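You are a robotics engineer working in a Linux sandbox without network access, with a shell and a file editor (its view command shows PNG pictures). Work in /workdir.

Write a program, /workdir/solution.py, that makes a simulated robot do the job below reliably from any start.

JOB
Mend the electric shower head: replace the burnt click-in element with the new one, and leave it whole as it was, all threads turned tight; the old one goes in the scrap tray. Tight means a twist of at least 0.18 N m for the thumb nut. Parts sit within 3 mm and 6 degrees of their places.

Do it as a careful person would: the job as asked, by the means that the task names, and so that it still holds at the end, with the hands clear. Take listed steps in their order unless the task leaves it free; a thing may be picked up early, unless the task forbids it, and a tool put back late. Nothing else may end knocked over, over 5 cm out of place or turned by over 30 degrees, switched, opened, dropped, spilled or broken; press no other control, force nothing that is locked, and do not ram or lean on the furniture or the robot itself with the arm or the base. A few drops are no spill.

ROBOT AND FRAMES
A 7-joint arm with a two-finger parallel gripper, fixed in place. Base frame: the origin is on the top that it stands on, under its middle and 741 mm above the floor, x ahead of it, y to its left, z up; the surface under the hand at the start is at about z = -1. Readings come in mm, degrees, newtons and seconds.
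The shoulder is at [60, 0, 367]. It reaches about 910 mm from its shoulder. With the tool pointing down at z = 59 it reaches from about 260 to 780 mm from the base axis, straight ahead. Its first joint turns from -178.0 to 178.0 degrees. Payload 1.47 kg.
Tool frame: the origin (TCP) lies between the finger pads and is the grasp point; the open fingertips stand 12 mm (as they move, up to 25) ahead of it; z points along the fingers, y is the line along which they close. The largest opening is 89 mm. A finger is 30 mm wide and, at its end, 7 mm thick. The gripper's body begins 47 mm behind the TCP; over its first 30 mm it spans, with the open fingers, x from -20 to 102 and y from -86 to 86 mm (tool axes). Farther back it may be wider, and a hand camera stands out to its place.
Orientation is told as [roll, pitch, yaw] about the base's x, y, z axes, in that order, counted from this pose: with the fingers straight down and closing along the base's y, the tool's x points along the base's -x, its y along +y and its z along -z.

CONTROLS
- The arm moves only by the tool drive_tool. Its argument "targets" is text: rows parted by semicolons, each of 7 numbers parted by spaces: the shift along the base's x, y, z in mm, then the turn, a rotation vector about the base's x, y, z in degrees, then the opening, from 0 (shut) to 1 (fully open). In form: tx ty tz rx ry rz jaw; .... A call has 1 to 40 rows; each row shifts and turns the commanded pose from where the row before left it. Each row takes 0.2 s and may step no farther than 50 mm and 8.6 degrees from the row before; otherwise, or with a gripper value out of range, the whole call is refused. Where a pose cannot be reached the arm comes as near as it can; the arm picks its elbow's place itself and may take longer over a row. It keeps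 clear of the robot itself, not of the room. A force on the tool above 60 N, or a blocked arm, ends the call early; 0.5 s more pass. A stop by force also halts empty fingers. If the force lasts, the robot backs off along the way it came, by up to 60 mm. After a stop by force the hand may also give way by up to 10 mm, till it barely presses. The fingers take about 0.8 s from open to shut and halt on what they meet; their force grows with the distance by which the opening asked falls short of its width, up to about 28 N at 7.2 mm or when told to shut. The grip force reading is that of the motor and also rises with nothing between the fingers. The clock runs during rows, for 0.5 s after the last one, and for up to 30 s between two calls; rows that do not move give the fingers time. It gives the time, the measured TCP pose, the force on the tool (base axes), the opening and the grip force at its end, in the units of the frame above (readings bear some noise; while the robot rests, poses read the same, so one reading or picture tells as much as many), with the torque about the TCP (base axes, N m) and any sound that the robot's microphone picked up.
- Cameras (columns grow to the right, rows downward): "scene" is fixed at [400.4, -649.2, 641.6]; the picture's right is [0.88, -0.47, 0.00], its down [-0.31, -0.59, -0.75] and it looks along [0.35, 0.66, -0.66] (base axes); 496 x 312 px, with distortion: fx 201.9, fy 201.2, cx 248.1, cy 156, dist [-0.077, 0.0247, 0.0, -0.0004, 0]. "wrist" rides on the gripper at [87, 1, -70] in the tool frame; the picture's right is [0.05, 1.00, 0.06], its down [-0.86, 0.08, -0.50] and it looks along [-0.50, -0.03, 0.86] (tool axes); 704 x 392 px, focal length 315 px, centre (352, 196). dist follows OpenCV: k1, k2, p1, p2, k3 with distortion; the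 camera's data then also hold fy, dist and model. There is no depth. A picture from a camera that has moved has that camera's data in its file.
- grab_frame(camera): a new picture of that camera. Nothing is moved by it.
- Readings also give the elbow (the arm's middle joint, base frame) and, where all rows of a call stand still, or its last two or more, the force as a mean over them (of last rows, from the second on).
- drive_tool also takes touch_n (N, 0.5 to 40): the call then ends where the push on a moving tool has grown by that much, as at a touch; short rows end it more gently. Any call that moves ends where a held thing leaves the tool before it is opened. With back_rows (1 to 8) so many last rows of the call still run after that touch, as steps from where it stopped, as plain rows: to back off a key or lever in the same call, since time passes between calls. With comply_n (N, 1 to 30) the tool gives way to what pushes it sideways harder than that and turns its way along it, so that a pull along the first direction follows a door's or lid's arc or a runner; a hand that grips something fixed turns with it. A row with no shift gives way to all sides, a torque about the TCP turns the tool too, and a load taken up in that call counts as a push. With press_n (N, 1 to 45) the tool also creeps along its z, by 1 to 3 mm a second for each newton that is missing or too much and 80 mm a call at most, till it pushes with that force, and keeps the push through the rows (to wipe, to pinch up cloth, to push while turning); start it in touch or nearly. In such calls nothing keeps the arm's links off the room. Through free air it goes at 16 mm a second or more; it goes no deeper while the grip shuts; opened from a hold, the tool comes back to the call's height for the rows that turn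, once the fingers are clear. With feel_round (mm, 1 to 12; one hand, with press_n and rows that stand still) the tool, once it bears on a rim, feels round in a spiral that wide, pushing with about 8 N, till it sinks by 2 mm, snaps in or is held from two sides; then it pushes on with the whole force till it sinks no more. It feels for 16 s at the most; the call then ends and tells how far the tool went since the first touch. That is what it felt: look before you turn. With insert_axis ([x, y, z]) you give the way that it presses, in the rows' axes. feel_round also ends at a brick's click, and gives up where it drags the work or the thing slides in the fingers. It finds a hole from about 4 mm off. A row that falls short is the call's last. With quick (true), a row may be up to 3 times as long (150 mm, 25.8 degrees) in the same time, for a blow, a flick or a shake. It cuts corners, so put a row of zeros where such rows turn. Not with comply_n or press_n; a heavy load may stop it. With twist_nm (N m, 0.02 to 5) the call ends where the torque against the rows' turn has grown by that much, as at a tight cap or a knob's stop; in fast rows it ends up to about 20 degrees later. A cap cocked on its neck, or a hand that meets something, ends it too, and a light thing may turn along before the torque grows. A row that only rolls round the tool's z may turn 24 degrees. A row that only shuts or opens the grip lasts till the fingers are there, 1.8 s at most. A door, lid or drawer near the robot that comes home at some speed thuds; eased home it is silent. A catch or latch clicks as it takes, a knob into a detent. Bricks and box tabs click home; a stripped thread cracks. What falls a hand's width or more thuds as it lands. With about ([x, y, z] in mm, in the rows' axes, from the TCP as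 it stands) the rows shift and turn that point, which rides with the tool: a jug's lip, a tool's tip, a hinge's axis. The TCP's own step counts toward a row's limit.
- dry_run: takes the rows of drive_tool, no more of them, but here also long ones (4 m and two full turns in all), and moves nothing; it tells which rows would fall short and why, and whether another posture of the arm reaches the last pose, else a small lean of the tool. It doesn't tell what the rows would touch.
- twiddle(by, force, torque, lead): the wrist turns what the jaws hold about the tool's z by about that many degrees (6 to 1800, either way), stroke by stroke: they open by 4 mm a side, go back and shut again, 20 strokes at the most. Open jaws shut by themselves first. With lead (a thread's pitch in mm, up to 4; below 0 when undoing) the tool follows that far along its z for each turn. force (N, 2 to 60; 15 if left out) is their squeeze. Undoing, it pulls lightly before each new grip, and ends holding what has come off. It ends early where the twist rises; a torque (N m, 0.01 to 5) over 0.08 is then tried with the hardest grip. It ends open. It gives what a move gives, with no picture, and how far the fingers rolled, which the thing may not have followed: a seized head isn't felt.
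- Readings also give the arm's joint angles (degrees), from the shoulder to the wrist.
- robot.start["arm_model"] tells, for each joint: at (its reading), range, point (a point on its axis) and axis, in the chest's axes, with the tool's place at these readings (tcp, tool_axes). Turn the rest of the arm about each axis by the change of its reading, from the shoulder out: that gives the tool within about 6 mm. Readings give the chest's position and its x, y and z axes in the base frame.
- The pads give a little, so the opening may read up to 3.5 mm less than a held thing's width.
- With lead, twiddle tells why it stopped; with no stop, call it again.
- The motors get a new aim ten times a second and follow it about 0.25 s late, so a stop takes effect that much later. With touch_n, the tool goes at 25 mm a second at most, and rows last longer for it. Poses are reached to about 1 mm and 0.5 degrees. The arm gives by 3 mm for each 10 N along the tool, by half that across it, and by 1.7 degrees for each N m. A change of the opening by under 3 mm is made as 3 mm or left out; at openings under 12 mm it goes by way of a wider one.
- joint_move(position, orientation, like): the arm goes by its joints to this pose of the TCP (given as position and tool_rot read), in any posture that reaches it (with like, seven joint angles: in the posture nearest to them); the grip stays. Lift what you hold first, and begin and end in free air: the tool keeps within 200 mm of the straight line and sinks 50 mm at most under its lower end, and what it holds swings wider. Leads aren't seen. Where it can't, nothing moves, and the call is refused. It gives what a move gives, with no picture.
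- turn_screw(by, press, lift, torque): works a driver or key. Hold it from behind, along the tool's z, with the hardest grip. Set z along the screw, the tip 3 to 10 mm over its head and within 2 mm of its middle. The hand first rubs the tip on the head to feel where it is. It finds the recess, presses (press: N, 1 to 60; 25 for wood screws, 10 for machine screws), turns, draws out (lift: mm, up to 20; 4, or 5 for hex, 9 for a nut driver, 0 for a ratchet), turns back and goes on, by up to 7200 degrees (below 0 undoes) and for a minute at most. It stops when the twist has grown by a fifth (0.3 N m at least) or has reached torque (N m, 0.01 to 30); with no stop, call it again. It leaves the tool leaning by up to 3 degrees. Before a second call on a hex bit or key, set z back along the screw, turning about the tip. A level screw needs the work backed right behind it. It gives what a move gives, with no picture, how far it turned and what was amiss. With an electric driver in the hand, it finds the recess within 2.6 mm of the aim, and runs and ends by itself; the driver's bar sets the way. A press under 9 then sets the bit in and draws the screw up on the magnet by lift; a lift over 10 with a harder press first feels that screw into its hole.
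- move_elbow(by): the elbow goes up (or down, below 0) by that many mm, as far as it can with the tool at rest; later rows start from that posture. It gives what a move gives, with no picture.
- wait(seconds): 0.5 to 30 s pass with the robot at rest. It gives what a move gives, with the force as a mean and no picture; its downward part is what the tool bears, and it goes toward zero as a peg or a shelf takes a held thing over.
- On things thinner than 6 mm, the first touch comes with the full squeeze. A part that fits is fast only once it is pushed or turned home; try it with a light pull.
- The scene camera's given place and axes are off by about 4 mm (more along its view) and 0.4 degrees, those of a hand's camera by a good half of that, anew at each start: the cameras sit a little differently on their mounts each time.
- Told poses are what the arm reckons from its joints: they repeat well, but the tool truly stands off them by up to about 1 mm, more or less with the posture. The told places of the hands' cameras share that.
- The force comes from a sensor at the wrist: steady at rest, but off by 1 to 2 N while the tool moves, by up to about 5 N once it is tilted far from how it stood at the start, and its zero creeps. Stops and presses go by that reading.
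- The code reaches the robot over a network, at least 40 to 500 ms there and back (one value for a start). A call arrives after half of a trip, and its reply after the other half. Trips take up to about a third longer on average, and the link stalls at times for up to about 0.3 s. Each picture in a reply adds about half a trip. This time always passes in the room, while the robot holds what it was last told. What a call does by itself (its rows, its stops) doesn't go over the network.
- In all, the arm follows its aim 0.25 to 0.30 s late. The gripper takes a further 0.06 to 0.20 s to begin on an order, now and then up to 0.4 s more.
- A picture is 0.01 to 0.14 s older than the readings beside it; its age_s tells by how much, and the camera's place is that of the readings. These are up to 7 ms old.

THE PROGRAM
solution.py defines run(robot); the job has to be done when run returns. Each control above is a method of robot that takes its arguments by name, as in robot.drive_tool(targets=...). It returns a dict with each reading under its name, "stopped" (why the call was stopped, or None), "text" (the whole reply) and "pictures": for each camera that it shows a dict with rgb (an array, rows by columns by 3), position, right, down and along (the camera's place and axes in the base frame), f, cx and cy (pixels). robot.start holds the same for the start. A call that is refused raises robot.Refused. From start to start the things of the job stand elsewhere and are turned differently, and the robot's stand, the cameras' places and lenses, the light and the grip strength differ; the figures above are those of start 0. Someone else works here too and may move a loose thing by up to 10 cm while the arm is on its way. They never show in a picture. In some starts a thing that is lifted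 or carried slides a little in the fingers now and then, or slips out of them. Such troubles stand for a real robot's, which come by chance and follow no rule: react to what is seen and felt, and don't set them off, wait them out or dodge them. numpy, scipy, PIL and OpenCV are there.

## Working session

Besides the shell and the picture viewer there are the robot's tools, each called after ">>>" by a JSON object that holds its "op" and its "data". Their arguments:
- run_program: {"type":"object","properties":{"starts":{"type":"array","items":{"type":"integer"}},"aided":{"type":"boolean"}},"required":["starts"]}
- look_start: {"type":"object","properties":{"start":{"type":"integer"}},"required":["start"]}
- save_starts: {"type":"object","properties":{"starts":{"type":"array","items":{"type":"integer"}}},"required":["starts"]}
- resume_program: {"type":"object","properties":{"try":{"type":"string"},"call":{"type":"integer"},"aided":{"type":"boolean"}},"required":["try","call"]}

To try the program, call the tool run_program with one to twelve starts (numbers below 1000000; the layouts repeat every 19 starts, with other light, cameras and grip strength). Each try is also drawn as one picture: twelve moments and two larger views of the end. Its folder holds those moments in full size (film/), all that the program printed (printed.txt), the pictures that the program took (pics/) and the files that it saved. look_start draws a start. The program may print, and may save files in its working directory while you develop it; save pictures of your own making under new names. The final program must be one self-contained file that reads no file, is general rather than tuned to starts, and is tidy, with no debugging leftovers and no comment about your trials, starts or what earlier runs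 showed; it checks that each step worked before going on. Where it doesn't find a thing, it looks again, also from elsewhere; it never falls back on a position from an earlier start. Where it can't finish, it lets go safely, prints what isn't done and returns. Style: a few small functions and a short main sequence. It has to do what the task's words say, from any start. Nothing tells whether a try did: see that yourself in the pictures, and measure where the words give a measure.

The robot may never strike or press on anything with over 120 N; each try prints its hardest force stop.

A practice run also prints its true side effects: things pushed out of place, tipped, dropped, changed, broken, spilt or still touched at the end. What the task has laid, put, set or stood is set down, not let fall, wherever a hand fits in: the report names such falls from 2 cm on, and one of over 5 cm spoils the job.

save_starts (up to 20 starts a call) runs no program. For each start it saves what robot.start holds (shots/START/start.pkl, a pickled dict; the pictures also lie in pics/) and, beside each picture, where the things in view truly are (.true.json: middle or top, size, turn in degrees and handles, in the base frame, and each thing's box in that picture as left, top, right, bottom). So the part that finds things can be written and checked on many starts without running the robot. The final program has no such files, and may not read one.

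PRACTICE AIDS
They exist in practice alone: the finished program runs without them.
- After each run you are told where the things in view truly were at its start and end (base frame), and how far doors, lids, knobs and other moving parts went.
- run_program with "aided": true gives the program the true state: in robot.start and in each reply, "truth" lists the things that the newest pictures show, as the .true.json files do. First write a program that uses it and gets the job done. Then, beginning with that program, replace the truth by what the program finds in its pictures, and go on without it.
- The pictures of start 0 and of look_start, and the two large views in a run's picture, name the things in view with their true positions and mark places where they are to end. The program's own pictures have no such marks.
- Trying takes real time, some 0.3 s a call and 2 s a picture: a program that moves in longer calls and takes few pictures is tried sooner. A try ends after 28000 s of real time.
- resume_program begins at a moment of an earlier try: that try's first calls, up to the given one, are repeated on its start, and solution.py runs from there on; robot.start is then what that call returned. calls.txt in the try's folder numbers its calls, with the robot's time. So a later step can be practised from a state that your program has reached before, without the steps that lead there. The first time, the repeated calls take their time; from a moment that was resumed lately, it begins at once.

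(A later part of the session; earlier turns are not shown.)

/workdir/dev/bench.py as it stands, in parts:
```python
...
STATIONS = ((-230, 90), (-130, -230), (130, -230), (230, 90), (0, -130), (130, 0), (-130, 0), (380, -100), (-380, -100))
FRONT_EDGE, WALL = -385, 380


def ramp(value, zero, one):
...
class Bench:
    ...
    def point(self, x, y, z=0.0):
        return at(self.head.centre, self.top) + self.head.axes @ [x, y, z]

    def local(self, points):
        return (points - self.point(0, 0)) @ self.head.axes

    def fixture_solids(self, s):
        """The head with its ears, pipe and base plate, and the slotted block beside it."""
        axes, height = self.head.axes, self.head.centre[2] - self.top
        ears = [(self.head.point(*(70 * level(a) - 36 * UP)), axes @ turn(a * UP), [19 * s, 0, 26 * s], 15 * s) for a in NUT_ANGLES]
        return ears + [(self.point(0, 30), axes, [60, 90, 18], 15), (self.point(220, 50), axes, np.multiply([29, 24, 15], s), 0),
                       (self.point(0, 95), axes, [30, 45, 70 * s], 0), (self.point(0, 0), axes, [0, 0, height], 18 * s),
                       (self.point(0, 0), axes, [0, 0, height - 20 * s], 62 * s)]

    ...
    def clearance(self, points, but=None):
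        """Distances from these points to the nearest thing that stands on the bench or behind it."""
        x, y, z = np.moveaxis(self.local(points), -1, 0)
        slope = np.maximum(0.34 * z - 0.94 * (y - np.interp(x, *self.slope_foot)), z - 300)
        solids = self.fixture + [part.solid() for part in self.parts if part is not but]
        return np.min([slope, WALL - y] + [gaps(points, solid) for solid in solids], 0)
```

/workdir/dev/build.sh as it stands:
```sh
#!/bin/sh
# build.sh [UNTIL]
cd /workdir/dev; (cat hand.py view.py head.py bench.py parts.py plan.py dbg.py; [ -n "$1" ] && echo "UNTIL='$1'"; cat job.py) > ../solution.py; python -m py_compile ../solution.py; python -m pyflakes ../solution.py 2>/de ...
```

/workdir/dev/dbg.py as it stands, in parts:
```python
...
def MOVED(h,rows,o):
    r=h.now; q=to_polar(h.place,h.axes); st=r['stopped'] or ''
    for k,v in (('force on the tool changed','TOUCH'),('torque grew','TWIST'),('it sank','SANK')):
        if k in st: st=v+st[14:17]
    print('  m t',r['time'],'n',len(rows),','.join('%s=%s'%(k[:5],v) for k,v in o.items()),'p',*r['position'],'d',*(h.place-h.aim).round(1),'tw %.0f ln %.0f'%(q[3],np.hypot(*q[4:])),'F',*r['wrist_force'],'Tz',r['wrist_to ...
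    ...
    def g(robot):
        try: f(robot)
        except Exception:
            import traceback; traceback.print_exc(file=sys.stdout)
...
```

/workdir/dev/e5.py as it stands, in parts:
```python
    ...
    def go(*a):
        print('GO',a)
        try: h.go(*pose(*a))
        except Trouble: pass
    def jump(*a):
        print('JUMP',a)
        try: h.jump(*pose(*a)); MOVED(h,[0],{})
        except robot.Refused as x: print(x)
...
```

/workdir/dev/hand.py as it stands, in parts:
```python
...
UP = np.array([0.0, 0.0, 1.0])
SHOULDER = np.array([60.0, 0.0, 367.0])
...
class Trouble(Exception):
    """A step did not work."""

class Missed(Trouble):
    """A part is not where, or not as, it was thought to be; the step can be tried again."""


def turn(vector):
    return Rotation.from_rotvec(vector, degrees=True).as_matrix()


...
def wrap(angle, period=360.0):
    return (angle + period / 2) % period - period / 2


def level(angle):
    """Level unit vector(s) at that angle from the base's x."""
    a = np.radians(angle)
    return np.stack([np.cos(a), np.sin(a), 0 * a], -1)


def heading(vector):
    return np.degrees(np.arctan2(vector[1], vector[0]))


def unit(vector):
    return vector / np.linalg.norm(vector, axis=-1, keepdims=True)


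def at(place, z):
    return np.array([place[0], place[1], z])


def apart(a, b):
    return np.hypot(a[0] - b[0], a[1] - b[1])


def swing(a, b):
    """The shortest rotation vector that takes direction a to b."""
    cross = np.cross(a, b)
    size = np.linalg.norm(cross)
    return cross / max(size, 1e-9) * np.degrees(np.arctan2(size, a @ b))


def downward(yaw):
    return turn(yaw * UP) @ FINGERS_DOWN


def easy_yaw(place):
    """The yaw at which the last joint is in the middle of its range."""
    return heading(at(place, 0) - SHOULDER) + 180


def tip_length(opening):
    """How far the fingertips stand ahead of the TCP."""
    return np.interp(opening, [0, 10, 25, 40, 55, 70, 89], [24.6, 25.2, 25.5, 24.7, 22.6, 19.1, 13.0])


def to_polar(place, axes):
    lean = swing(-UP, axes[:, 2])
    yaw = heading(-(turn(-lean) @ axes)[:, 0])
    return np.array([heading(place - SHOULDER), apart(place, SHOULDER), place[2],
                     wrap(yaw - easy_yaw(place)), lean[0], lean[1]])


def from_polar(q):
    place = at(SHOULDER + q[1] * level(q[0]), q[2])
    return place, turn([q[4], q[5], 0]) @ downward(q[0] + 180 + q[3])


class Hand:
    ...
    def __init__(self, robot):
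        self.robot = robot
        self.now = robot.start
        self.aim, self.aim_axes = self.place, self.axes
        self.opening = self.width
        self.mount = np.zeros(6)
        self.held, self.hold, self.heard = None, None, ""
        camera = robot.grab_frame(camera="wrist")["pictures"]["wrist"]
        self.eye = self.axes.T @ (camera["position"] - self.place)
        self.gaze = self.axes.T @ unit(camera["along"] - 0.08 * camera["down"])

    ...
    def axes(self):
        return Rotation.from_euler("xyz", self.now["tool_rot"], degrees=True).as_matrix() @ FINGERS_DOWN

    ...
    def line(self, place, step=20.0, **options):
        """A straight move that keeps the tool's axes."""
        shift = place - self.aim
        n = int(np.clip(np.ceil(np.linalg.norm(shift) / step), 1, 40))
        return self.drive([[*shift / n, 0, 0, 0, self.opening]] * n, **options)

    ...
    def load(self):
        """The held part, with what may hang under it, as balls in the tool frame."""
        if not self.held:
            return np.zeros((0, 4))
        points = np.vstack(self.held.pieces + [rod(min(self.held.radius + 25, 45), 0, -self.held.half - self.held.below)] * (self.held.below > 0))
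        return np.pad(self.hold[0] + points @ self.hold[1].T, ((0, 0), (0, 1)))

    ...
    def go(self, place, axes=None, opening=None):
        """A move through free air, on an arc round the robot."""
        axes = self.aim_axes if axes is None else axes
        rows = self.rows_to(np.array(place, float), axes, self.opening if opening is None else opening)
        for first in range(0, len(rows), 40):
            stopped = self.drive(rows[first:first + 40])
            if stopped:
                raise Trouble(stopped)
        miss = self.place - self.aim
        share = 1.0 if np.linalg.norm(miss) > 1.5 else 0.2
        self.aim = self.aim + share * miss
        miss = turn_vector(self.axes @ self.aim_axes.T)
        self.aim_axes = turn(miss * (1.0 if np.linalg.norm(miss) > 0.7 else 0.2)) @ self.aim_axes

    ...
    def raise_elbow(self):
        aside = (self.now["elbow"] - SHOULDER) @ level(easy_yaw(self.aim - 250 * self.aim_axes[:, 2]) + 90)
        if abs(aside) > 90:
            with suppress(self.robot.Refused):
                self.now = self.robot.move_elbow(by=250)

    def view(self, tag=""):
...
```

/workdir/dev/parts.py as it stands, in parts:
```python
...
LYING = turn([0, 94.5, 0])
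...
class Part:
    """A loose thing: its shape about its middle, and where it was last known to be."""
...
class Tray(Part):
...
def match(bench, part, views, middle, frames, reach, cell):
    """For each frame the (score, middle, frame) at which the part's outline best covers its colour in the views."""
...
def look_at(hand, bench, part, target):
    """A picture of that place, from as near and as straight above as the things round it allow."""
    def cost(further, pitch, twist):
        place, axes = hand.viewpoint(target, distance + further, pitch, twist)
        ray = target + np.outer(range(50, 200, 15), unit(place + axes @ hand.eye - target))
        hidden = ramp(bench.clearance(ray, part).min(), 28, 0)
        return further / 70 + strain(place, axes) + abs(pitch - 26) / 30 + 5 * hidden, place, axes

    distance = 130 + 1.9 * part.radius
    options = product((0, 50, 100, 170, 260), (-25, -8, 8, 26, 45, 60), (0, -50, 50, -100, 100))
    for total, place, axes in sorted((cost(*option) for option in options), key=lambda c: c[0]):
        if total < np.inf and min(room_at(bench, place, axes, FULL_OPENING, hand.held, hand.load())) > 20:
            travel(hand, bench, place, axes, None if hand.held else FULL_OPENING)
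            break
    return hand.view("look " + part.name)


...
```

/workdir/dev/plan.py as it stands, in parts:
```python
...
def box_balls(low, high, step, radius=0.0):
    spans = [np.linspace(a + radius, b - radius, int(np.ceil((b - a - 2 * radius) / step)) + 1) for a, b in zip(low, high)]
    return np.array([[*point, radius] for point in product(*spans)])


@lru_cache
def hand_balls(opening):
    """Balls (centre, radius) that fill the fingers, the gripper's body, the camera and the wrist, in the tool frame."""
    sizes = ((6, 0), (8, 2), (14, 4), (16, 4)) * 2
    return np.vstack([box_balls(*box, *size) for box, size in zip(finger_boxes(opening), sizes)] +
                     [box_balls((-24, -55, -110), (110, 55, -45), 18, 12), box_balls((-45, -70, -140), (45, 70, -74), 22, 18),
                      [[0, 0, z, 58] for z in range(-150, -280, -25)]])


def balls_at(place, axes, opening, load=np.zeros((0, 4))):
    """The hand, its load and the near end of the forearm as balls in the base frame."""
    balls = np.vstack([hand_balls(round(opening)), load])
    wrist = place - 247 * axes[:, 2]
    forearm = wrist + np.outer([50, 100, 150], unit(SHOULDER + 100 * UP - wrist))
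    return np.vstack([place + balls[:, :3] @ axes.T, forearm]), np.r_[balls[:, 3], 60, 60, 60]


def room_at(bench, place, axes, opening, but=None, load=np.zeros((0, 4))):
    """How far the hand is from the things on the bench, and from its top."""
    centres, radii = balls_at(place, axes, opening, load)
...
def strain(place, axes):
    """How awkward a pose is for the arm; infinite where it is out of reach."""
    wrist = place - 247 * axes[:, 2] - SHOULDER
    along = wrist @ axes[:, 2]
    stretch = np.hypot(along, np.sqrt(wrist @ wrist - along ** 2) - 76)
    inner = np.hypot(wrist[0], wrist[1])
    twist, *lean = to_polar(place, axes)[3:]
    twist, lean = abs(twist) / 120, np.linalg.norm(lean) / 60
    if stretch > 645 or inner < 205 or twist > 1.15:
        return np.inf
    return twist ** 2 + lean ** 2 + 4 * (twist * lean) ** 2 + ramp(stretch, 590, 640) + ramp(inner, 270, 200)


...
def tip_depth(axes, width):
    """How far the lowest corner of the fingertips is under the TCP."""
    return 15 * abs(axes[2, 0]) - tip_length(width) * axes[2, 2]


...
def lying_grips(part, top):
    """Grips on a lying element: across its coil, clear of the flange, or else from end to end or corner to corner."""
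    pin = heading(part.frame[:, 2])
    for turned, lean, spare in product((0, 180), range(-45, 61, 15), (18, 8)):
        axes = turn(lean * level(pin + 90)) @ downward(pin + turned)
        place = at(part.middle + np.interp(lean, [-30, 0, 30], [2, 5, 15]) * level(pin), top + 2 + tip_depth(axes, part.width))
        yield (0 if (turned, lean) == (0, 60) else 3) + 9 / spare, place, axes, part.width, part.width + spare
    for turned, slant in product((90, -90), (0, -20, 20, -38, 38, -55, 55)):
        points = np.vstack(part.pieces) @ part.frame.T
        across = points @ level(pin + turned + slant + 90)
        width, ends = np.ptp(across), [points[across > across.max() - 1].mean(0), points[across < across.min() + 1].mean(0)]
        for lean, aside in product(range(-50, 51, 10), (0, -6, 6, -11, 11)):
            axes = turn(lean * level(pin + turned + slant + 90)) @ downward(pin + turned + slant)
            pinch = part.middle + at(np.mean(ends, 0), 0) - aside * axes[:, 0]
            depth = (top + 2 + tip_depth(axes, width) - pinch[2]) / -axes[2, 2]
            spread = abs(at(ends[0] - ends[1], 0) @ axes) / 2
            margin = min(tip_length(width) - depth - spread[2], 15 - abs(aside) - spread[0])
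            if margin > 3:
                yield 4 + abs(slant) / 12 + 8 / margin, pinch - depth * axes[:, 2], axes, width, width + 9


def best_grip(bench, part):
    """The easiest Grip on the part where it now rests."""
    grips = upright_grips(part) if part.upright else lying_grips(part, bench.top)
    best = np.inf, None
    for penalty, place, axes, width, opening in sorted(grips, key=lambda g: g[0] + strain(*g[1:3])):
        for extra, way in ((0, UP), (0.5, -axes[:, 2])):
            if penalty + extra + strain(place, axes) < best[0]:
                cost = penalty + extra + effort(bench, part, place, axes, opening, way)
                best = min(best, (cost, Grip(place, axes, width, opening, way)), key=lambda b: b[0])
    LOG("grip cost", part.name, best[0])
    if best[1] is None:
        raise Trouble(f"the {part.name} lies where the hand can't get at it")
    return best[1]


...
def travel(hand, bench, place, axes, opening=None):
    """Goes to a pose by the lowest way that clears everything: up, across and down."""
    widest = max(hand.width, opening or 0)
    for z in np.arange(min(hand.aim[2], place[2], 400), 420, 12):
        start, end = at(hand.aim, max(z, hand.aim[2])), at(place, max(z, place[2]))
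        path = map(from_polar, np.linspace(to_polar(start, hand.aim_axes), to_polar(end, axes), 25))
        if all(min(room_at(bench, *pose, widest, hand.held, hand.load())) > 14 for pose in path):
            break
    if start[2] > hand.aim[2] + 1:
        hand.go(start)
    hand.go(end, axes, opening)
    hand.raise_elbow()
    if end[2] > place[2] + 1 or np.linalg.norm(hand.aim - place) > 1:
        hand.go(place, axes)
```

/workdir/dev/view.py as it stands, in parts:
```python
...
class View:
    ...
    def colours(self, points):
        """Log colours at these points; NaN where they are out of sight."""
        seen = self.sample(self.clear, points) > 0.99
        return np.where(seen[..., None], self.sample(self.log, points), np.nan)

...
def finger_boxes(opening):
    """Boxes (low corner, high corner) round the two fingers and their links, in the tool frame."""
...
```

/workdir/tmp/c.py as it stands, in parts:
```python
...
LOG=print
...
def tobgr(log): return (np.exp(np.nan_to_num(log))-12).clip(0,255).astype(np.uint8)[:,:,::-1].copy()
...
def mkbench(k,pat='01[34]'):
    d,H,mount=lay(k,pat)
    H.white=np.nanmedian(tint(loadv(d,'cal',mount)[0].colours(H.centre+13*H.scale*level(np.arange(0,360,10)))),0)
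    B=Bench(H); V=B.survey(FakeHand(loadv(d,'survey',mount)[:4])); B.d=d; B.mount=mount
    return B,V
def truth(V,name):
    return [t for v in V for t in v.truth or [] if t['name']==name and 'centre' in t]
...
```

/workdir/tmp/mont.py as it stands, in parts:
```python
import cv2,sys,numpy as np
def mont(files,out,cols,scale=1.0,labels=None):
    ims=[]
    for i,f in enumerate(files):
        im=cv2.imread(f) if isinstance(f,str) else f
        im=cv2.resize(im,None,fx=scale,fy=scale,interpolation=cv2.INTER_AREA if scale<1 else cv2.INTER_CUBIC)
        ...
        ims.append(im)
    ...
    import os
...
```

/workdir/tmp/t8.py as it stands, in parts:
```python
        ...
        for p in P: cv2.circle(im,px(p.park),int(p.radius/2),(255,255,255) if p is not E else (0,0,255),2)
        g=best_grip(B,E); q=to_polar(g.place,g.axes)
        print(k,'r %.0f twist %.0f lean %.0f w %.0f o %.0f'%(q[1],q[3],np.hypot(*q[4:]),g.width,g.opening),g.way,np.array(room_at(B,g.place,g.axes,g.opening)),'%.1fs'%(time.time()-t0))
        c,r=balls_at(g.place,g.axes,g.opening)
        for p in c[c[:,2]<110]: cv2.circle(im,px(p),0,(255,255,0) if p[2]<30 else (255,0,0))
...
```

View /workdir/tmp/m1.png

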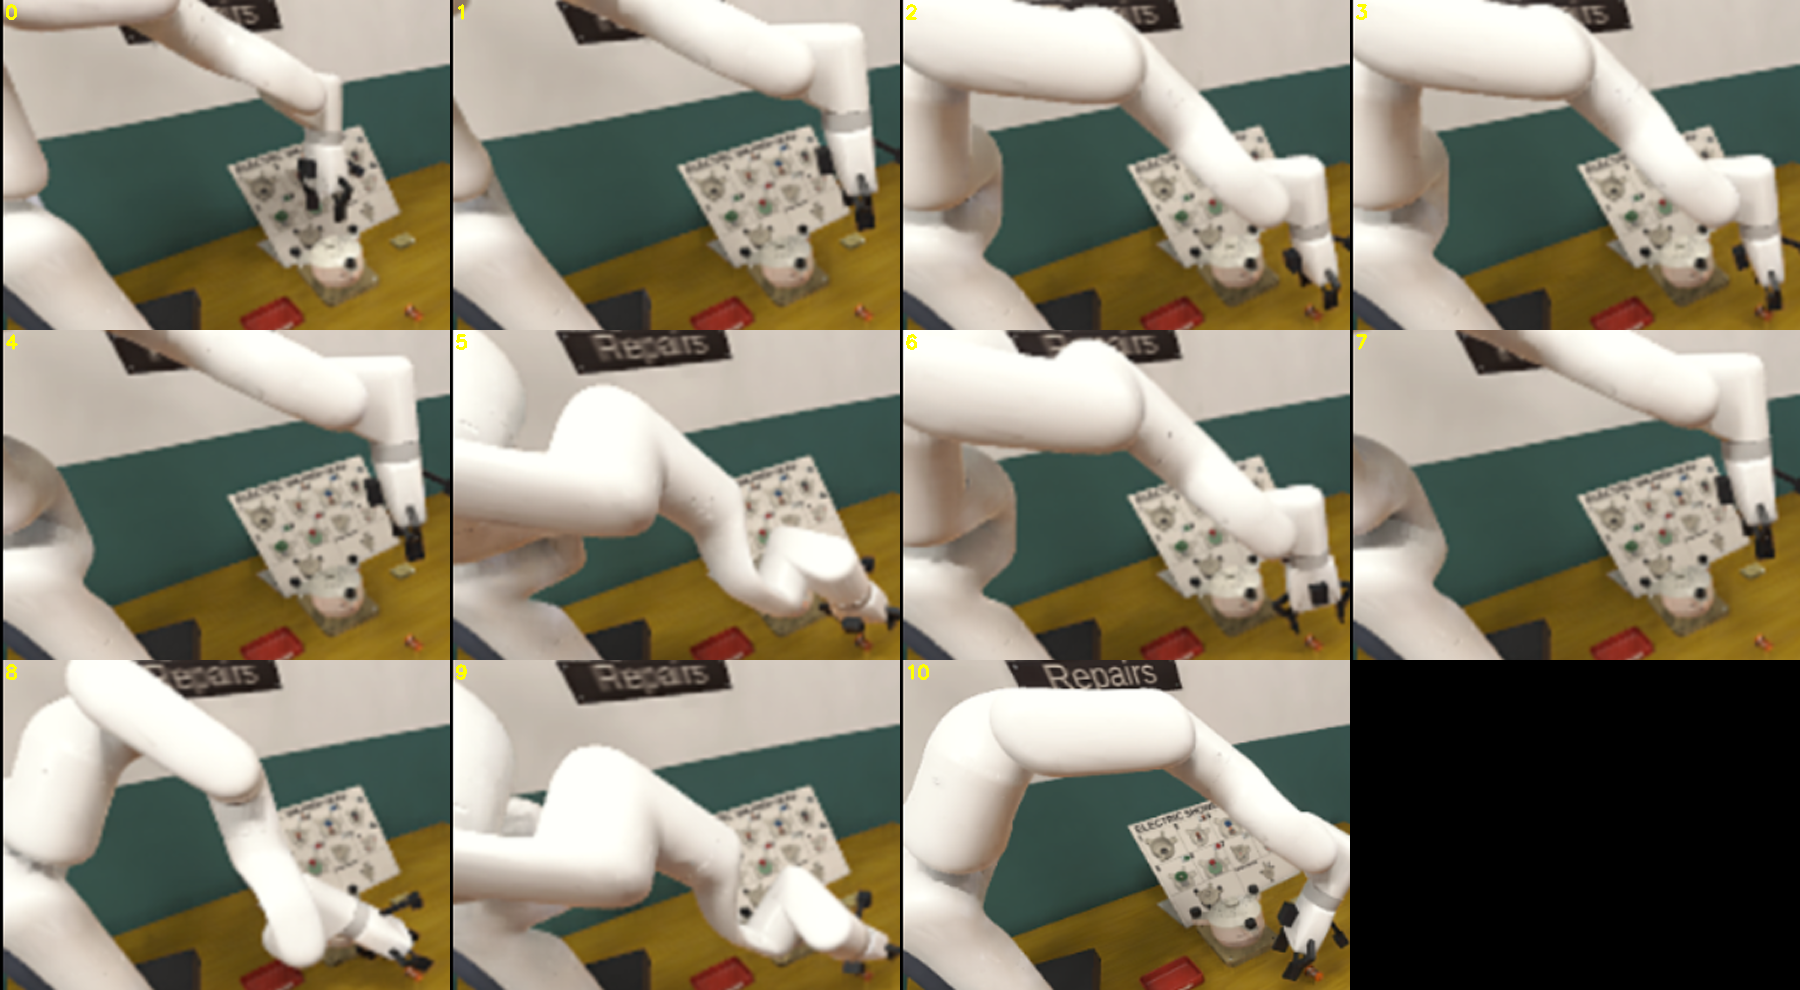

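```bash
cd /workdir && cat > tmp/t9.py <<'EOF'
exec(open('/workdir/tmp/c.py').read())
ims=[]
for k in (8,11,12,3):
    B,V=mkbench(k)
    xs=np.arange(-100,350,1.2); ys=np.arange(300,-300,-1.2); X,Y=np.meshgrid(xs,ys)
    im=tobgr(V[0].colours(np.stack([X,Y,0*X+100],-1)))
    im[(abs(wrap(X,50))<.6)|(abs(wrap(Y,50))<.6)]=(255,255,0); im[(abs(X)<1)|(abs(Y)<1)]=(0,0,255)
    ims.append(im)
mont(ims,'/workdir/tmp/m1.png',4,1)
EOF
python tmp/t9.py
```

```text
(no output)
```

View /workdir/tmp/m1.png

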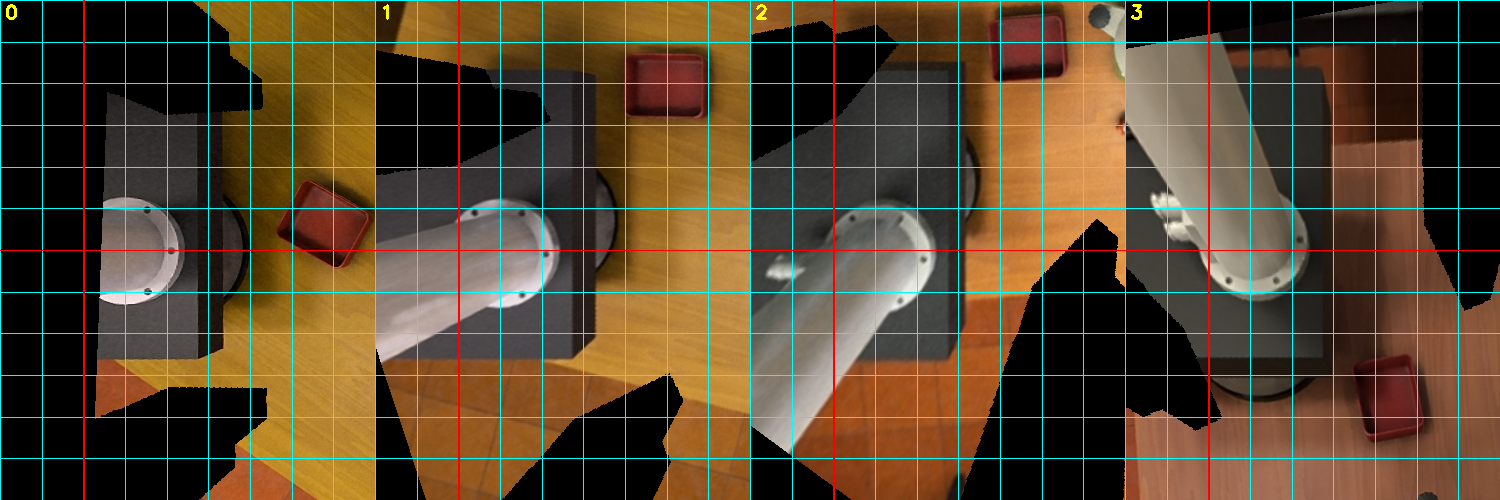

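```bash
cd /workdir && cat > tmp/ed.py <<'EOF'
def sub(name,*pairs):
    p=f'/workdir/dev/{name}.py'; s=open(p).read()
    for a,b in zip(pairs[::2],pairs[1::2]):
        assert s.count(a)==1,(s.count(a),a)
        s=s.replace(a,b)
    open(p,'w').write(s)
def redef(name,fn,text):
    """Replace a top-level def/class or method by name."""
    import re
    p=f'/workdir/dev/{name}.py'; L=open(p).read().split('\n')
    i=[k for k,l in enumerate(L) if re.match(r'\s*(def|class) %s\b'%fn,l)]; assert len(i)==1,(fn,i); i=i[0]
    ind=len(L[i])-len(L[i].lstrip()); j=i+1
    while j<len(L) and (not L[j].strip() or len(L[j])-len(L[j].lstrip())>ind): j+=1
    while not L[j-1].strip(): j-=1
    L[i:j]=text.strip('\n').split('\n') if text else []
    open(p,'w').write(re.sub(r'\n{4,}','\n\n\n','\n'.join(L)))
EOF
python - <<'EOF'
exec(open('/workdir/tmp/ed.py').read())
redef('hand','to_polar','''
def to_polar(place, axes):
    """A pose as (bearing, radius, height, twist from the easy yaw, lean sideways, lean inward)."""
    bearing, lean = heading(place - SHOULDER), swing(-UP, axes[:, 2])
    twist = wrap(heading((turn(-lean) @ axes)[:, 0]) - bearing)
    return np.array([bearing, apart(place, SHOULDER), place[2], twist, lean @ level(bearing), lean @ level(bearing + 90)])
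''')
redef('hand','from_polar','''
def from_polar(q):
    lean = q[4] * level(q[0]) + q[5] * level(q[0] + 90)
    return at(SHOULDER + q[1] * level(q[0]), q[2]), turn(lean) @ downward(q[0] + 180 + q[3])
''')
sub('bench','''(self.point(0, 0), axes, [0, 0, height - 20 * s], 62 * s)]''','''(self.point(0, 0), axes, [0, 0, height - 20 * s], 62 * s), ROBOT_STAND]''',
 "FRONT_EDGE, WALL = -385, 380\n","FRONT_EDGE, WALL = -385, 380\nROBOT_STAND = (np.array([0.0, 44.0, 0.0]), np.eye(3), [140, 176, 102], 0)\n")
redef('plan','hand_balls','''
def hand_balls(opening):
    """Balls (centre, radius) that fill the fingers, the gripper's body, the camera and the wrist, in the tool frame."""
    fingers = [box_balls(*box, *size) for box, size in zip(finger_boxes(opening), ((6, 0), (8, 2), (14, 4), (16, 4)) * 2)]
    body = [((-24, -56, -135), (30, 56, -45)), ((-58, -28, -135), (0, 28, -74)), ((20, -35, -115), (108, 35, -50))]
    return np.vstack(fingers + [box_balls(*box, 16, 10) for box in body] + [[[0, 0, z, 42] for z in range(-150, -260, -20)]])
''')
redef('plan','balls_at','''
def balls_at(place, axes, opening, load=np.zeros((0, 4))):
    """The hand, its load and the near end of the forearm as balls in the base frame."""
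    balls = np.vstack([hand_balls(round(opening)), load])
    wrist = place - 247 * axes[:, 2]
    hinge = unit(np.cross(axes[:, 2], at(wrist - SHOULDER, 0)))
    joint = wrist + 76 * np.cross(axes[:, 2], hinge)
    forearm = [joint + a * hinge + b * unit(SHOULDER + 50 * UP - joint) for a, b in product((-40, 0, 40), (0, 45, 90, 135))]
    return np.vstack([place + balls[:, :3] @ axes.T, forearm]), np.r_[balls[:, 3], [45] * 12]
''')
sub('plan','''        yield (0 if (turned, lean) == (0, 60) else 3) + 9 / spare, place, axes, part.width, part.width + spare
''','''        if lean < 60 or abs(wrap(pin + turned - easy_yaw(place))) < 20:
            yield (3 if lean < 60 else 0) + 9 / spare, place, axes, part.width, part.width + spare
''','''    hand.go(end, axes, opening)
''','''    try:
        hand.go(end, axes, opening)
    except Stuck:
        hand.line(at(hand.aim, max(hand.aim[2], 360)), 30)
        hand.jump(at(end, 360), axes)
        hand.go(end, axes, opening)
''')
sub('hand','''class Missed(''','''class Stuck(Trouble):
    """The arm can't follow in its present posture."""


class Missed(''',"                raise Trouble(stopped)",'''                raise (Stuck if "reach" in stopped else Trouble)(stopped)''',
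"        if abs(aside) > 90:","        if abs(aside) > 90 and self.aim_axes[2, 2] < -0.95:",
"                self.now = self.robot.move_elbow(by=250)","                self.now = self.robot.move_elbow(by=250)\n                MOVED(self, [], {'elbow': 1})",
"""        self.aim, self.aim_axes = self.place, self.axes

    def raise_elbow""","""        self.aim, self.aim_axes = self.place, self.axes
        MOVED(self, [], {'JUMP': 1})

    def raise_elbow""")
sub('parts',"abs(pitch - 26) / 30","abs(pitch - 10) / 30","(-25, -8, 8, 26, 45, 60)","(-25, -8, 10, 26, 40, 55)")
EOF
python tmp/t8.py | grep -v "^grip"
```

```text
0 r 514 twist -66 lean 0 w 23 o 41 [0. 0. 1.] [91.17  2.9 ] 0.3s
1 r 580 twist -5 lean 0 w 24 o 42 [0. 0. 1.] [26.02  3.07] 0.3s
2 r 622 twist 74 lean 10 w 57 o 66 [0. 0. 1.] [5.37 4.13] 0.5s
3 r 538 twist 44 lean 15 w 25 o 43 [0. 0. 1.] [10.91  3.18] 0.3s
4 r 242 twist -21 lean 0 w 25 o 43 [0. 0. 1.] [50.64  3.2 ] 0.3s
5 r 603 twist 69 lean 30 w 23 o 41 [0. 0. 1.] [14.29  2.78] 0.4s
6 r 612 twist 7 lean 0 w 24 o 42 [0. 0. 1.] [39.    3.07] 0.2s
7 r 818 twist -26 lean 40 w 45 o 54 [0. 0. 1.] [15.7   2.99] 0.3s
8 r 463 twist -34 lean 20 w 56 o 65 [0. 0. 1.] [11.84  3.9 ] 0.4s
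9 r 675 twist 33 lean 15 w 23 o 41 [0. 0. 1.] [14.49  2.87] 0.3s
10 the new element lies where the hand can't get at it
11 r 407 twist -27 lean 15 w 23 o 41 [0. 0. 1.] [6.09 2.87] 0.3s
12 r 311 twist -93 lean 10 w 51 o 60 [0. 0. 1.] [25.72  3.71] 0.3s
13 r 824 twist 27 lean 45 w 24 o 42 [0. 0. 1.] [13.62  2.75] 0.3s
14 r 330 twist -132 lean 20 w 55 o 64 [0. 0. 1.] [13.61  3.9 ] 0.4s
15 r 705 twist 27 lean 15 w 25 o 43 [0. 0. 1.] [46.6   3.17] 0.3s
16 r 639 twist -52 lean 20 w 56 o 65 [ 0.23 -0.25  0.94] [13.28  4.06] 0.4s
17 r 651 twist 58 lean 15 w 23 o 41 [0. 0. 1.] [14.6   2.88] 0.3s
18 r 565 twist -28 lean 30 w 24 o 42 [ 0.5  -0.02  0.87] [8.27 2.92] 0.4s
```

```bash
cd /workdir && python - <<'EOF'
exec(open('/workdir/tmp/ed.py').read())
sub('plan',"range(-50, 51, 10)","range(-50, 51, 5)","(0, -20, 20, -38, 38, -55, 55)","range(-55, 56, 11)")
EOF
python tmp/t8.py | grep -v "^grip" | grep "^\(2\|7\|10\|13\|14\|16\) "
cat > tmp/t10.py <<'EOF'
exec(open('/workdir/tmp/c.py').read())
R=pickle.load(open('/workdir/tmp/poses.pkl','rb')); LOG=lambda *a:None
rng=np.random.default_rng(0); n=f=0
for k in range(19):
    B,V=mkbench(k); H=B.head; E=Part('new element',H); T=Tray()
    (_,E.middle,E.frame),(_,T.middle,T.frame)=R[k]; B.parts=[T]; z=E.middle[2]; print(k,'actual',B.local(E.middle)[:2].round(),'head r %.0f'%apart(H.centre,SHOULDER),end=': ')
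    for i in range(14):
        E.middle=at(B.point(rng.uniform(20,300),rng.uniform(-200,170)),z); E.frame=turn(rng.uniform(0,360)*UP)@LYING
        if B.clearance(E.middle+np.vstack(E.pieces)@E.frame.T).min()<1.5 or apart(E.middle,SHOULDER)>830: continue
        n+=1
        try: best_grip(B,E)
        except Trouble: f+=1; print('(%d,%d r%d pin%d)'%(*B.local(E.middle)[:2],apart(E.middle,SHOULDER),wrap(heading(E.frame[:,2])-H.yaw)),end=' ')
    print()
print(n,f)
EOF
python tmp/t10.py
```

```text
2 r 621 twist 72 lean 20 w 56 o 65 [0. 0. 1.] [6.9  3.89] 1.2s
7 r 814 twist 18 lean 35 w 56 o 65 [0. 0. 1.] [8.66 3.75] 0.4s
10 the new element lies where the hand can't get at it
13 r 824 twist 27 lean 45 w 24 o 42 [0. 0. 1.] [13.62  2.75] 0.4s
14 r 328 twist 39 lean 45 w 56 o 65 [0. 0. 1.] [8.73 3.51] 0.7s
16 r 639 twist -52 lean 20 w 56 o 65 [ 0.23 -0.25  0.94] [13.28  4.06] 0.8s
0 actual [  62. -237.] head r 447: 
1 actual [116. -92.] head r 490: 
2 actual [185.   5.] head r 454: 
3 actual [130. -47.] head r 425: 
4 actual [212. -60.] head r 467: 
5 actual [147.   2.] head r 461: 
6 actual [194. -52.] head r 429: 
7 actual [218. 139.] head r 569: 
8 actual [ 94. -60.] head r 390: 
9 actual [154. 127.] head r 475: 
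10 actual [286.  27.] head r 532: (265,131 r825 pin22) 
11 actual [  61. -115.] head r 387: 
12 actual [ -56. -144.] head r 418: 
13 actual [263. -20.] head r 585: (94,119 r724 pin83) 
14 actual [ -62. -113.] head r 424: 
15 actual [207. 158.] head r 459: 
16 actual [136.  82.] head r 480: 
17 actual [142. -11.] head r 519: 
18 actual [115.  86.] head r 436: 
181 2
```

```bash
cd /workdir && cat > tmp/t11.py <<'EOF'
exec(open('/workdir/tmp/c.py').read())
R=pickle.load(open('/workdir/tmp/poses.pkl','rb')); k=10
B,V=mkbench(k); H=B.head; E=Part('new element',H); T=Tray()
(_,E.middle,E.frame),(_,T.middle,T.frame)=R[k]; B.parts=[T]; E.middle=at(truth(V,'new element')[0]['centre'],E.middle[2]); print(B.top,apart(E.middle,SHOULDER),wrap(heading(E.frame[:,2])-easy_yaw(E.middle)))
o=[]
for pen,place,axes,w,op in lying_grips(E,B.top):
    wrist = place - 247 * axes[:, 2] - SHOULDER; along = wrist @ axes[:, 2]; st = np.hypot(along, np.sqrt(wrist @ wrist - along ** 2) - 76); q=to_polar(place,axes)
    if st<655 and abs(q[3])<130:
        c,r=balls_at(place,axes,op); g=B.clearance(c)-r
        o.append((st,q[3],np.hypot(*q[4:]),pen,g[:-12].min(),g[-12:].min()))
for x in sorted(o,key=lambda x:-min(x[4:]))[:14]: print(np.array(x).round(1))
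EOF
python tmp/t11.py
```

```text
1.901971241667141 815.7505746243762 35.68778731021047
[649.7 -32.5  35.    7.6  21.1  12. ]
[652.  -43.7  45.    6.2  12.5   4. ]
[633.7  36.3  45.    4.1   0.5  19.6]
[653.7  36.3  30.    4.1   0.   64.6]
[633.7  36.3  45.    3.5  -1.2  19.6]
[653.7  36.3  30.    3.5  -2.   64.6]
[641.6 -32.6  40.    7.8  19.9  -3.5]
[648.2 -43.8  50.    6.2  11.3  -5.7]
[635.2 -32.6  45.    8.   18.7 -15.4]
[630.5 -32.7  50.    8.3  11.8 -25.6]
```

```bash
cd /workdir && python - <<'EOF'
exec(open('/workdir/tmp/ed.py').read())
redef('plan','lying_grips','''
def coil_grips(part, top):
    """Grips across a lying element's coil, clear of its flange. From a lean of 60 degrees it can be stood up."""
    pin = heading(part.frame[:, 2])
    for turned, lean, aside in product((0, 180), np.arange(-45, 61, 7.5), (0, -5, 5, -8, 8)):
        axes = turn(lean * level(pin + 90)) @ downward(pin + turned)
        place = part.middle + np.interp(lean, [-30, 0, 30], [2, 5, 15]) * level(pin) + aside * level(pin + 90)
        if lean < 50 or abs(wrap(pin + turned - easy_yaw(place))) < 20:
            penalty = (3 if lean < 60 else 0) + (aside / 6) ** 2
            yield penalty, at(place, top + 2 + tip_depth(axes, part.width)), axes, part.width, part.width + 18


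def end_grips(part, top):
    """Grips on a lying element from end to end or from corner to corner, for where its sides are out of reach."""
    points = np.vstack(part.pieces) @ part.frame.T
    for turned, slant in product((90, -90), range(-55, 56, 11)):
        yaw = heading(part.frame[:, 2]) + turned + slant
        across = points @ level(yaw + 90)
        width, ends = np.ptp(across), [points[across > across.max() - 1].mean(0), points[across < across.min() + 1].mean(0)]
        for lean, aside in product(range(-50, 51, 5), (0, -6, 6, -11, 11)):
            axes = turn(lean * level(yaw + 90)) @ downward(yaw)
            pinch = part.middle + at(np.mean(ends, 0), 0) - aside * axes[:, 0]
            depth = (top + 2 + tip_depth(axes, width) - pinch[2]) / -axes[2, 2]
            spread = abs(at(ends[0] - ends[1], 0) @ axes) / 2
            margin = min(tip_length(width) - depth - spread[2], 15 - abs(aside) - spread[0])
            if margin > 3:
                yield 4 + abs(slant) / 12 + 8 / margin, pinch - depth * axes[:, 2], axes, width, width + 9
''')
sub('plan',"lying_grips(part, bench.top)","[*coil_grips(part, bench.top), *end_grips(part, bench.top)]","stretch > 645","stretch > 648")
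EOF
python tmp/t8.py | grep -v "^grip" | grep "^\(2\|7\|10\|13\|14\|16\) "; dev/build.sh unscrew
cat > tmp/sum.sh <<'EOF'
#!/bin/bash
# sum.sh RUN regex [cut]
for d in $(ls -d /workdir/runs/$1_start* | sort -V); do echo "== ${d##*_}"; grep -E "$2" $d/log.txt | cut -c1-${3:-150}; done
EOF
chmod +x tmp/sum.sh
```

```text
2 r 621 twist 72 lean 20 w 56 o 65 [0. 0. 1.] [6.9  3.89] 1.3s
7 r 821 twist 18 lean 35 w 56 o 65 [0. 0. 1.] [9.33 3.75] 0.4s
10 r 808 twist 37 lean 37 w 25 o 43 [0. 0. 1.] [2.85 2.96] 0.4s
13 r 824 twist 27 lean 45 w 24 o 42 [0. 0. 1.] [13.62  2.75] 0.4s
14 r 328 twist 39 lean 45 w 56 o 65 [0. 0. 1.] [8.73 3.51] 0.9s
16 r 639 twist -52 lean 20 w 56 o 65 [ 0.23 -0.25  0.94] [13.28  4.06] 0.9s
1214 ../solution.py
```

>>> {"op": "run_program", "data": {"starts": [2,7,10,13,14,16,18,8,12,4], "aided": true}}

```text
start 2: the program ran to its end; ended at 108 s after 66 calls; force stops 0; side effects: none; picture: runs/030_start2/film.png
truly, at the start (base frame, mm): spray plate middle [426.0, 252.0, 115.0], turned 9.0 degrees; new element middle [604.0, 306.0, 6.0], turned 29.0 degrees; thumb nut middle [438.0, 175.0, 112.0], turned -84.0 degrees; thumb nut middle [499.0, 336.0, 111.0], turned -31.0 degrees; thumb nut middle [329.0, 308.0, 110.0], turned 9.0 degrees; scrap tray top [266.0, 329.0, -4.0], turned -2.0 degrees; leaflet middle [362.0, 584.0, 128.0], turned 2.0 degrees; scrap tray middle [266.0, 329.0, 7.0], turned -2.0 degrees
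truly, at the end (base frame, mm): spray plate middle [426.0, 252.0, 115.0], turned 9.0 degrees; new element middle [548.0, -32.0, 20.0], turned 0.0 degrees; thumb nut middle [329.0, 308.0, 110.0], turned 9.0 degrees; scrap tray top [266.0, 329.0, -4.0], turned -2.0 degrees; scrap tray middle [266.0, 329.0, 7.0], turned -2.0 degrees

start 7: the program ran to its end; ended at 157 s after 78 calls; force stops 0; side effects: none; picture: runs/030_start7/film.png
truly, at the start (base frame, mm): spray plate middle [594.0, 172.0, 118.0], turned 0.0 degrees; new element middle [813.0, 331.0, 11.0], turned -37.0 degrees; thumb nut middle [593.0, 96.0, 114.0], turned -120.0 degrees; thumb nut middle [678.0, 241.0, 113.0], turned -132.0 degrees; thumb nut middle [510.0, 242.0, 114.0], turned -15.0 degrees; scrap tray top [369.0, 166.0, 1.0], turned -158.0 degrees; scrap tray middle [369.0, 166.0, 11.0], turned -158.0 degrees; leaflet middle [504.0, 488.0, 140.0], turned -2.0 degrees
truly, at the end (base frame, mm): spray plate middle [594.0, 172.0, 118.0], turned 0.0 degrees; new element middle [369.0, 310.0, 24.0], turned 15.0 degrees; thumb nut middle [593.0, 96.0, 114.0], turned -120.0 degrees; thumb nut middle [678.0, 241.0, 113.0], turned -132.0 degrees; thumb nut middle [510.0, 242.0, 114.0], turned -15.0 degrees; scrap tray top [369.0, 166.0, 1.0], turned -158.0 degrees; scrap tray middle [369.0, 166.0, 11.0], turned -158.0 degrees; leaflet middle [504.0, 488.0, 140.0], turned -2.0 degrees

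start 10: the program ran to its end; ended at 103 s after 63 calls; force stops 0; side effects: none; picture: runs/030_start10/film.png
truly, at the start (base frame, mm): spray plate middle [575.0, 106.0, 119.0], turned -5.0 degrees; new element middle [865.0, 132.0, 14.0], turned -135.0 degrees; thumb nut middle [569.0, 31.0, 114.0], turned -5.0 degrees; thumb nut middle [663.0, 168.0, 114.0], turned -5.0 degrees; thumb nut middle [498.0, 181.0, 116.0], turned -93.0 degrees; scrap tray top [385.0, 214.0, 4.0], turned 51.0 degrees; scrap tray middle [385.0, 214.0, 15.0], turned 51.0 degrees
truly, at the end (base frame, mm): spray plate middle [575.0, 106.0, 119.0], turned -5.0 degrees; new element middle [331.0, -111.0, 27.0], turned -59.0 degrees; thumb nut middle [569.0, 31.0, 114.0], turned -5.0 degrees; thumb nut middle [663.0, 168.0, 114.0], turned -5.0 degrees; thumb nut middle [498.0, 181.0, 116.0], turned -93.0 degrees; scrap tray middle [385.0, 214.0, 15.0], turned 51.0 degrees

start 13: the program ran to its end; ended at 135 s after 73 calls; force stops 0; side effects: none; picture: runs/030_start13/film.png
truly, at the start (base frame, mm): spray plate middle [515.0, 354.0, 113.0], turned 13.0 degrees; new element middle [770.0, 415.0, 10.0], turned 57.0 degrees; thumb nut middle [532.0, 284.0, 108.0], turned 129.0 degrees; thumb nut middle [577.0, 437.0, 109.0], turned 127.0 degrees; thumb nut middle [421.0, 400.0, 108.0], turned 13.0 degrees; scrap tray top [321.0, 287.0, 1.0], turned 111.0 degrees; leaflet middle [338.0, 623.0, 133.0], turned 10.0 degrees; scrap tray middle [321.0, 287.0, 11.0], turned 111.0 degrees
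truly, at the end (base frame, mm): spray plate middle [515.0, 354.0, 113.0], turned 13.0 degrees; new element middle [460.0, 22.0, 23.0], turned 0.0 degrees; thumb nut middle [532.0, 284.0, 108.0], turned 129.0 degrees; thumb nut middle [577.0, 437.0, 109.0], turned 127.0 degrees; thumb nut middle [421.0, 400.0, 108.0], turned 13.0 degrees; scrap tray top [321.0, 287.0, 1.0], turned 111.0 degrees; scrap tray middle [321.0, 287.0, 11.0], turned 111.0 degrees

start 14: the program ran to its end; ended at 108 s after 62 calls; force stops 0; side effects: none; picture: runs/030_start14/film.png
truly, at the start (base frame, mm): spray plate middle [458.0, 122.0, 120.0], turned -4.0 degrees; new element middle [390.0, 34.0, 14.0], turned -146.0 degrees; thumb nut middle [453.0, 46.0, 117.0], turned -112.0 degrees; thumb nut middle [546.0, 186.0, 116.0], turned 105.0 degrees; thumb nut middle [378.0, 197.0, 115.0], turned -4.0 degrees; scrap tray top [300.0, 189.0, 3.0], turned 104.0 degrees; leaflet middle [427.0, 413.0, 139.0], turned 2.0 degrees; scrap tray middle [300.0, 189.0, 14.0], turned 104.0 degrees
truly, at the end (base frame, mm): spray plate middle [458.0, 122.0, 120.0], turned -4.0 degrees; new element middle [385.0, -189.0, 27.0], turned -170.0 degrees; thumb nut middle [453.0, 46.0, 117.0], turned -112.0 degrees; thumb nut middle [546.0, 186.0, 116.0], turned 105.0 degrees

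start 16: the program ran to its end; ended at 112 s after 64 calls; force stops 0; side effects: none; picture: runs/030_start16/film.png
truly, at the start (base frame, mm): spray plate middle [537.0, -18.0, 119.0], turned -11.0 degrees; new element middle [689.0, 59.0, 11.0], turned -136.0 degrees; thumb nut middle [522.0, -94.0, 114.0], turned 165.0 degrees; thumb nut middle [633.0, 35.0, 113.0], turned -11.0 degrees; thumb nut middle [466.0, 66.0, 113.0], turned -11.0 degrees; scrap tray top [342.0, 86.0, 1.0], turned -93.0 degrees
truly, at the end (base frame, mm): spray plate middle [537.0, -18.0, 119.0], turned -11.0 degrees; new element middle [336.0, -250.0, 24.0], turned -46.0 degrees; thumb nut middle [522.0, -94.0, 114.0], turned 165.0 degrees; thumb nut middle [633.0, 35.0, 113.0], turned -11.0 degrees; thumb nut middle [466.0, 66.0, 113.0], turned -11.0 degrees; scrap tray top [342.0, 86.0, 1.0], turned -93.0 degrees; scrap tray middle [342.0, 86.0, 11.0], turned -93.0 degrees

start 18: the program ran to its end; ended at 140 s after 82 calls; force stops 0; side effects: none; picture: runs/030_start18/film.png
truly, at the start (base frame, mm): spray plate middle [476.0, 121.0, 114.0], turned 10.0 degrees; new element middle [572.0, 244.0, 10.0], turned -178.0 degrees; thumb nut middle [488.0, 48.0, 111.0], turned 94.0 degrees; thumb nut middle [544.0, 200.0, 109.0], turned -179.0 degrees; thumb nut middle [385.0, 173.0, 109.0], turned -101.0 degrees; scrap tray top [267.0, 200.0, 1.0], turned 30.0 degrees; leaflet middle [416.0, 474.0, 138.0], turned 11.0 degrees; scrap tray middle [267.0, 200.0, 11.0], turned 30.0 degrees
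truly, at the end (base frame, mm): spray plate middle [476.0, 121.0, 114.0], turned 10.0 degrees; new element middle [377.0, -165.0, 23.0], turned -30.0 degrees; thumb nut middle [488.0, 48.0, 111.0], turned 94.0 degrees; thumb nut middle [544.0, 200.0, 109.0], turned -179.0 degrees; scrap tray middle [267.0, 200.0, 11.0], turned 30.0 degrees

start 8: the program ran to its end; ended at 113 s after 63 calls; force stops 0; side effects: none; picture: runs/030_start8/film.png
truly, at the start (base frame, mm): spray plate middle [432.0, -79.0, 116.0], turned -35.0 degrees; new element middle [488.0, -165.0, 7.0], turned 36.0 degrees; thumb nut middle [388.0, -144.0, 112.0], turned 14.0 degrees; thumb nut middle [544.0, -70.0, 112.0], turned 7.0 degrees; thumb nut middle [402.0, 28.0, 112.0], turned -162.0 degrees; scrap tray top [245.0, 37.0, -3.0], turned 151.0 degrees; leaflet middle [596.0, 175.0, 130.0], turned -47.0 degrees; scrap tray middle [245.0, 37.0, 8.0], turned 151.0 degrees
truly, at the end (base frame, mm): spray plate middle [432.0, -79.0, 116.0], turned -35.0 degrees; new element middle [341.0, 157.0, 21.0], turned 105.0 degrees; thumb nut middle [388.0, -144.0, 112.0], turned 14.0 degrees; thumb nut middle [544.0, -70.0, 112.0], turned 7.0 degrees; thumb nut middle [402.0, 28.0, 112.0], turned -162.0 degrees; scrap tray top [245.0, 37.0, -3.0], turned 151.0 degrees; scrap tray middle [245.0, 37.0, 8.0], turned 151.0 degrees; leaflet middle [596.0, 175.0, 130.0], turned -47.0 degrees

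start 12: the program ran to its end; ended at 112 s after 65 calls; force stops 0; side effects: none; picture: runs/030_start12/film.png
truly, at the start (base frame, mm): spray plate middle [402.0, 224.0, 104.0], turned 5.0 degrees; new element middle [357.0, 94.0, 4.0], turned -169.0 degrees; thumb nut middle [408.0, 153.0, 100.0], turned -168.0 degrees; thumb nut middle [474.0, 294.0, 99.0], turned 5.0 degrees; thumb nut middle [319.0, 280.0, 100.0], turned 131.0 degrees; scrap tray top [199.0, 218.0, -5.0], turned -176.0 degrees; leaflet middle [370.0, 584.0, 122.0], turned 4.0 degrees; scrap tray middle [199.0, 218.0, 5.0], turned -176.0 degrees
truly, at the end (base frame, mm): spray plate middle [402.0, 224.0, 104.0], turned 5.0 degrees; new element middle [208.0, 371.0, 16.0], turned 30.0 degrees; thumb nut middle [408.0, 153.0, 100.0], turned -168.0 degrees; thumb nut middle [474.0, 294.0, 99.0], turned 5.0 degrees; thumb nut middle [319.0, 280.0, 100.0], turned 131.0 degrees; scrap tray top [199.0, 218.0, -5.0], turned -176.0 degrees; scrap tray middle [199.0, 218.0, 5.0], turned -176.0 degrees; leaflet middle [370.0, 584.0, 122.0], turned 4.0 degrees

start 4: the program ran to its end; ended at 113 s after 64 calls; force stops 0; side effects: none; picture: runs/030_start4/film.png
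truly, at the start (base frame, mm): spray plate middle [452.0, -238.0, 121.0], turned 170.0 degrees; new element middle [247.0, -161.0, 13.0], turned 120.0 degrees; thumb nut middle [466.0, -162.0, 117.0], turned 180.0 degrees; thumb nut middle [357.0, -292.0, 117.0], turned -178.0 degrees; thumb nut middle [523.0, -322.0, 116.0], turned 170.0 degrees; scrap tray top [680.0, -212.0, 3.0], turned -164.0 degrees; leaflet middle [429.0, -561.0, 136.0], turned 176.0 degrees
truly, at the end (base frame, mm): spray plate middle [452.0, -238.0, 121.0], turned 170.0 degrees; new element middle [252.0, -366.0, 27.0], turned -159.0 degrees; thumb nut middle [466.0, -162.0, 117.0], turned 180.0 degrees; thumb nut middle [357.0, -292.0, 117.0], turned -178.0 degrees; thumb nut middle [523.0, -322.0, 116.0], turned 170.0 degrees; scrap tray top [680.0, -212.0, 3.0], turned -164.0 degrees; leaflet middle [429.0, -561.0, 136.0], turned 176.0 degrees
```

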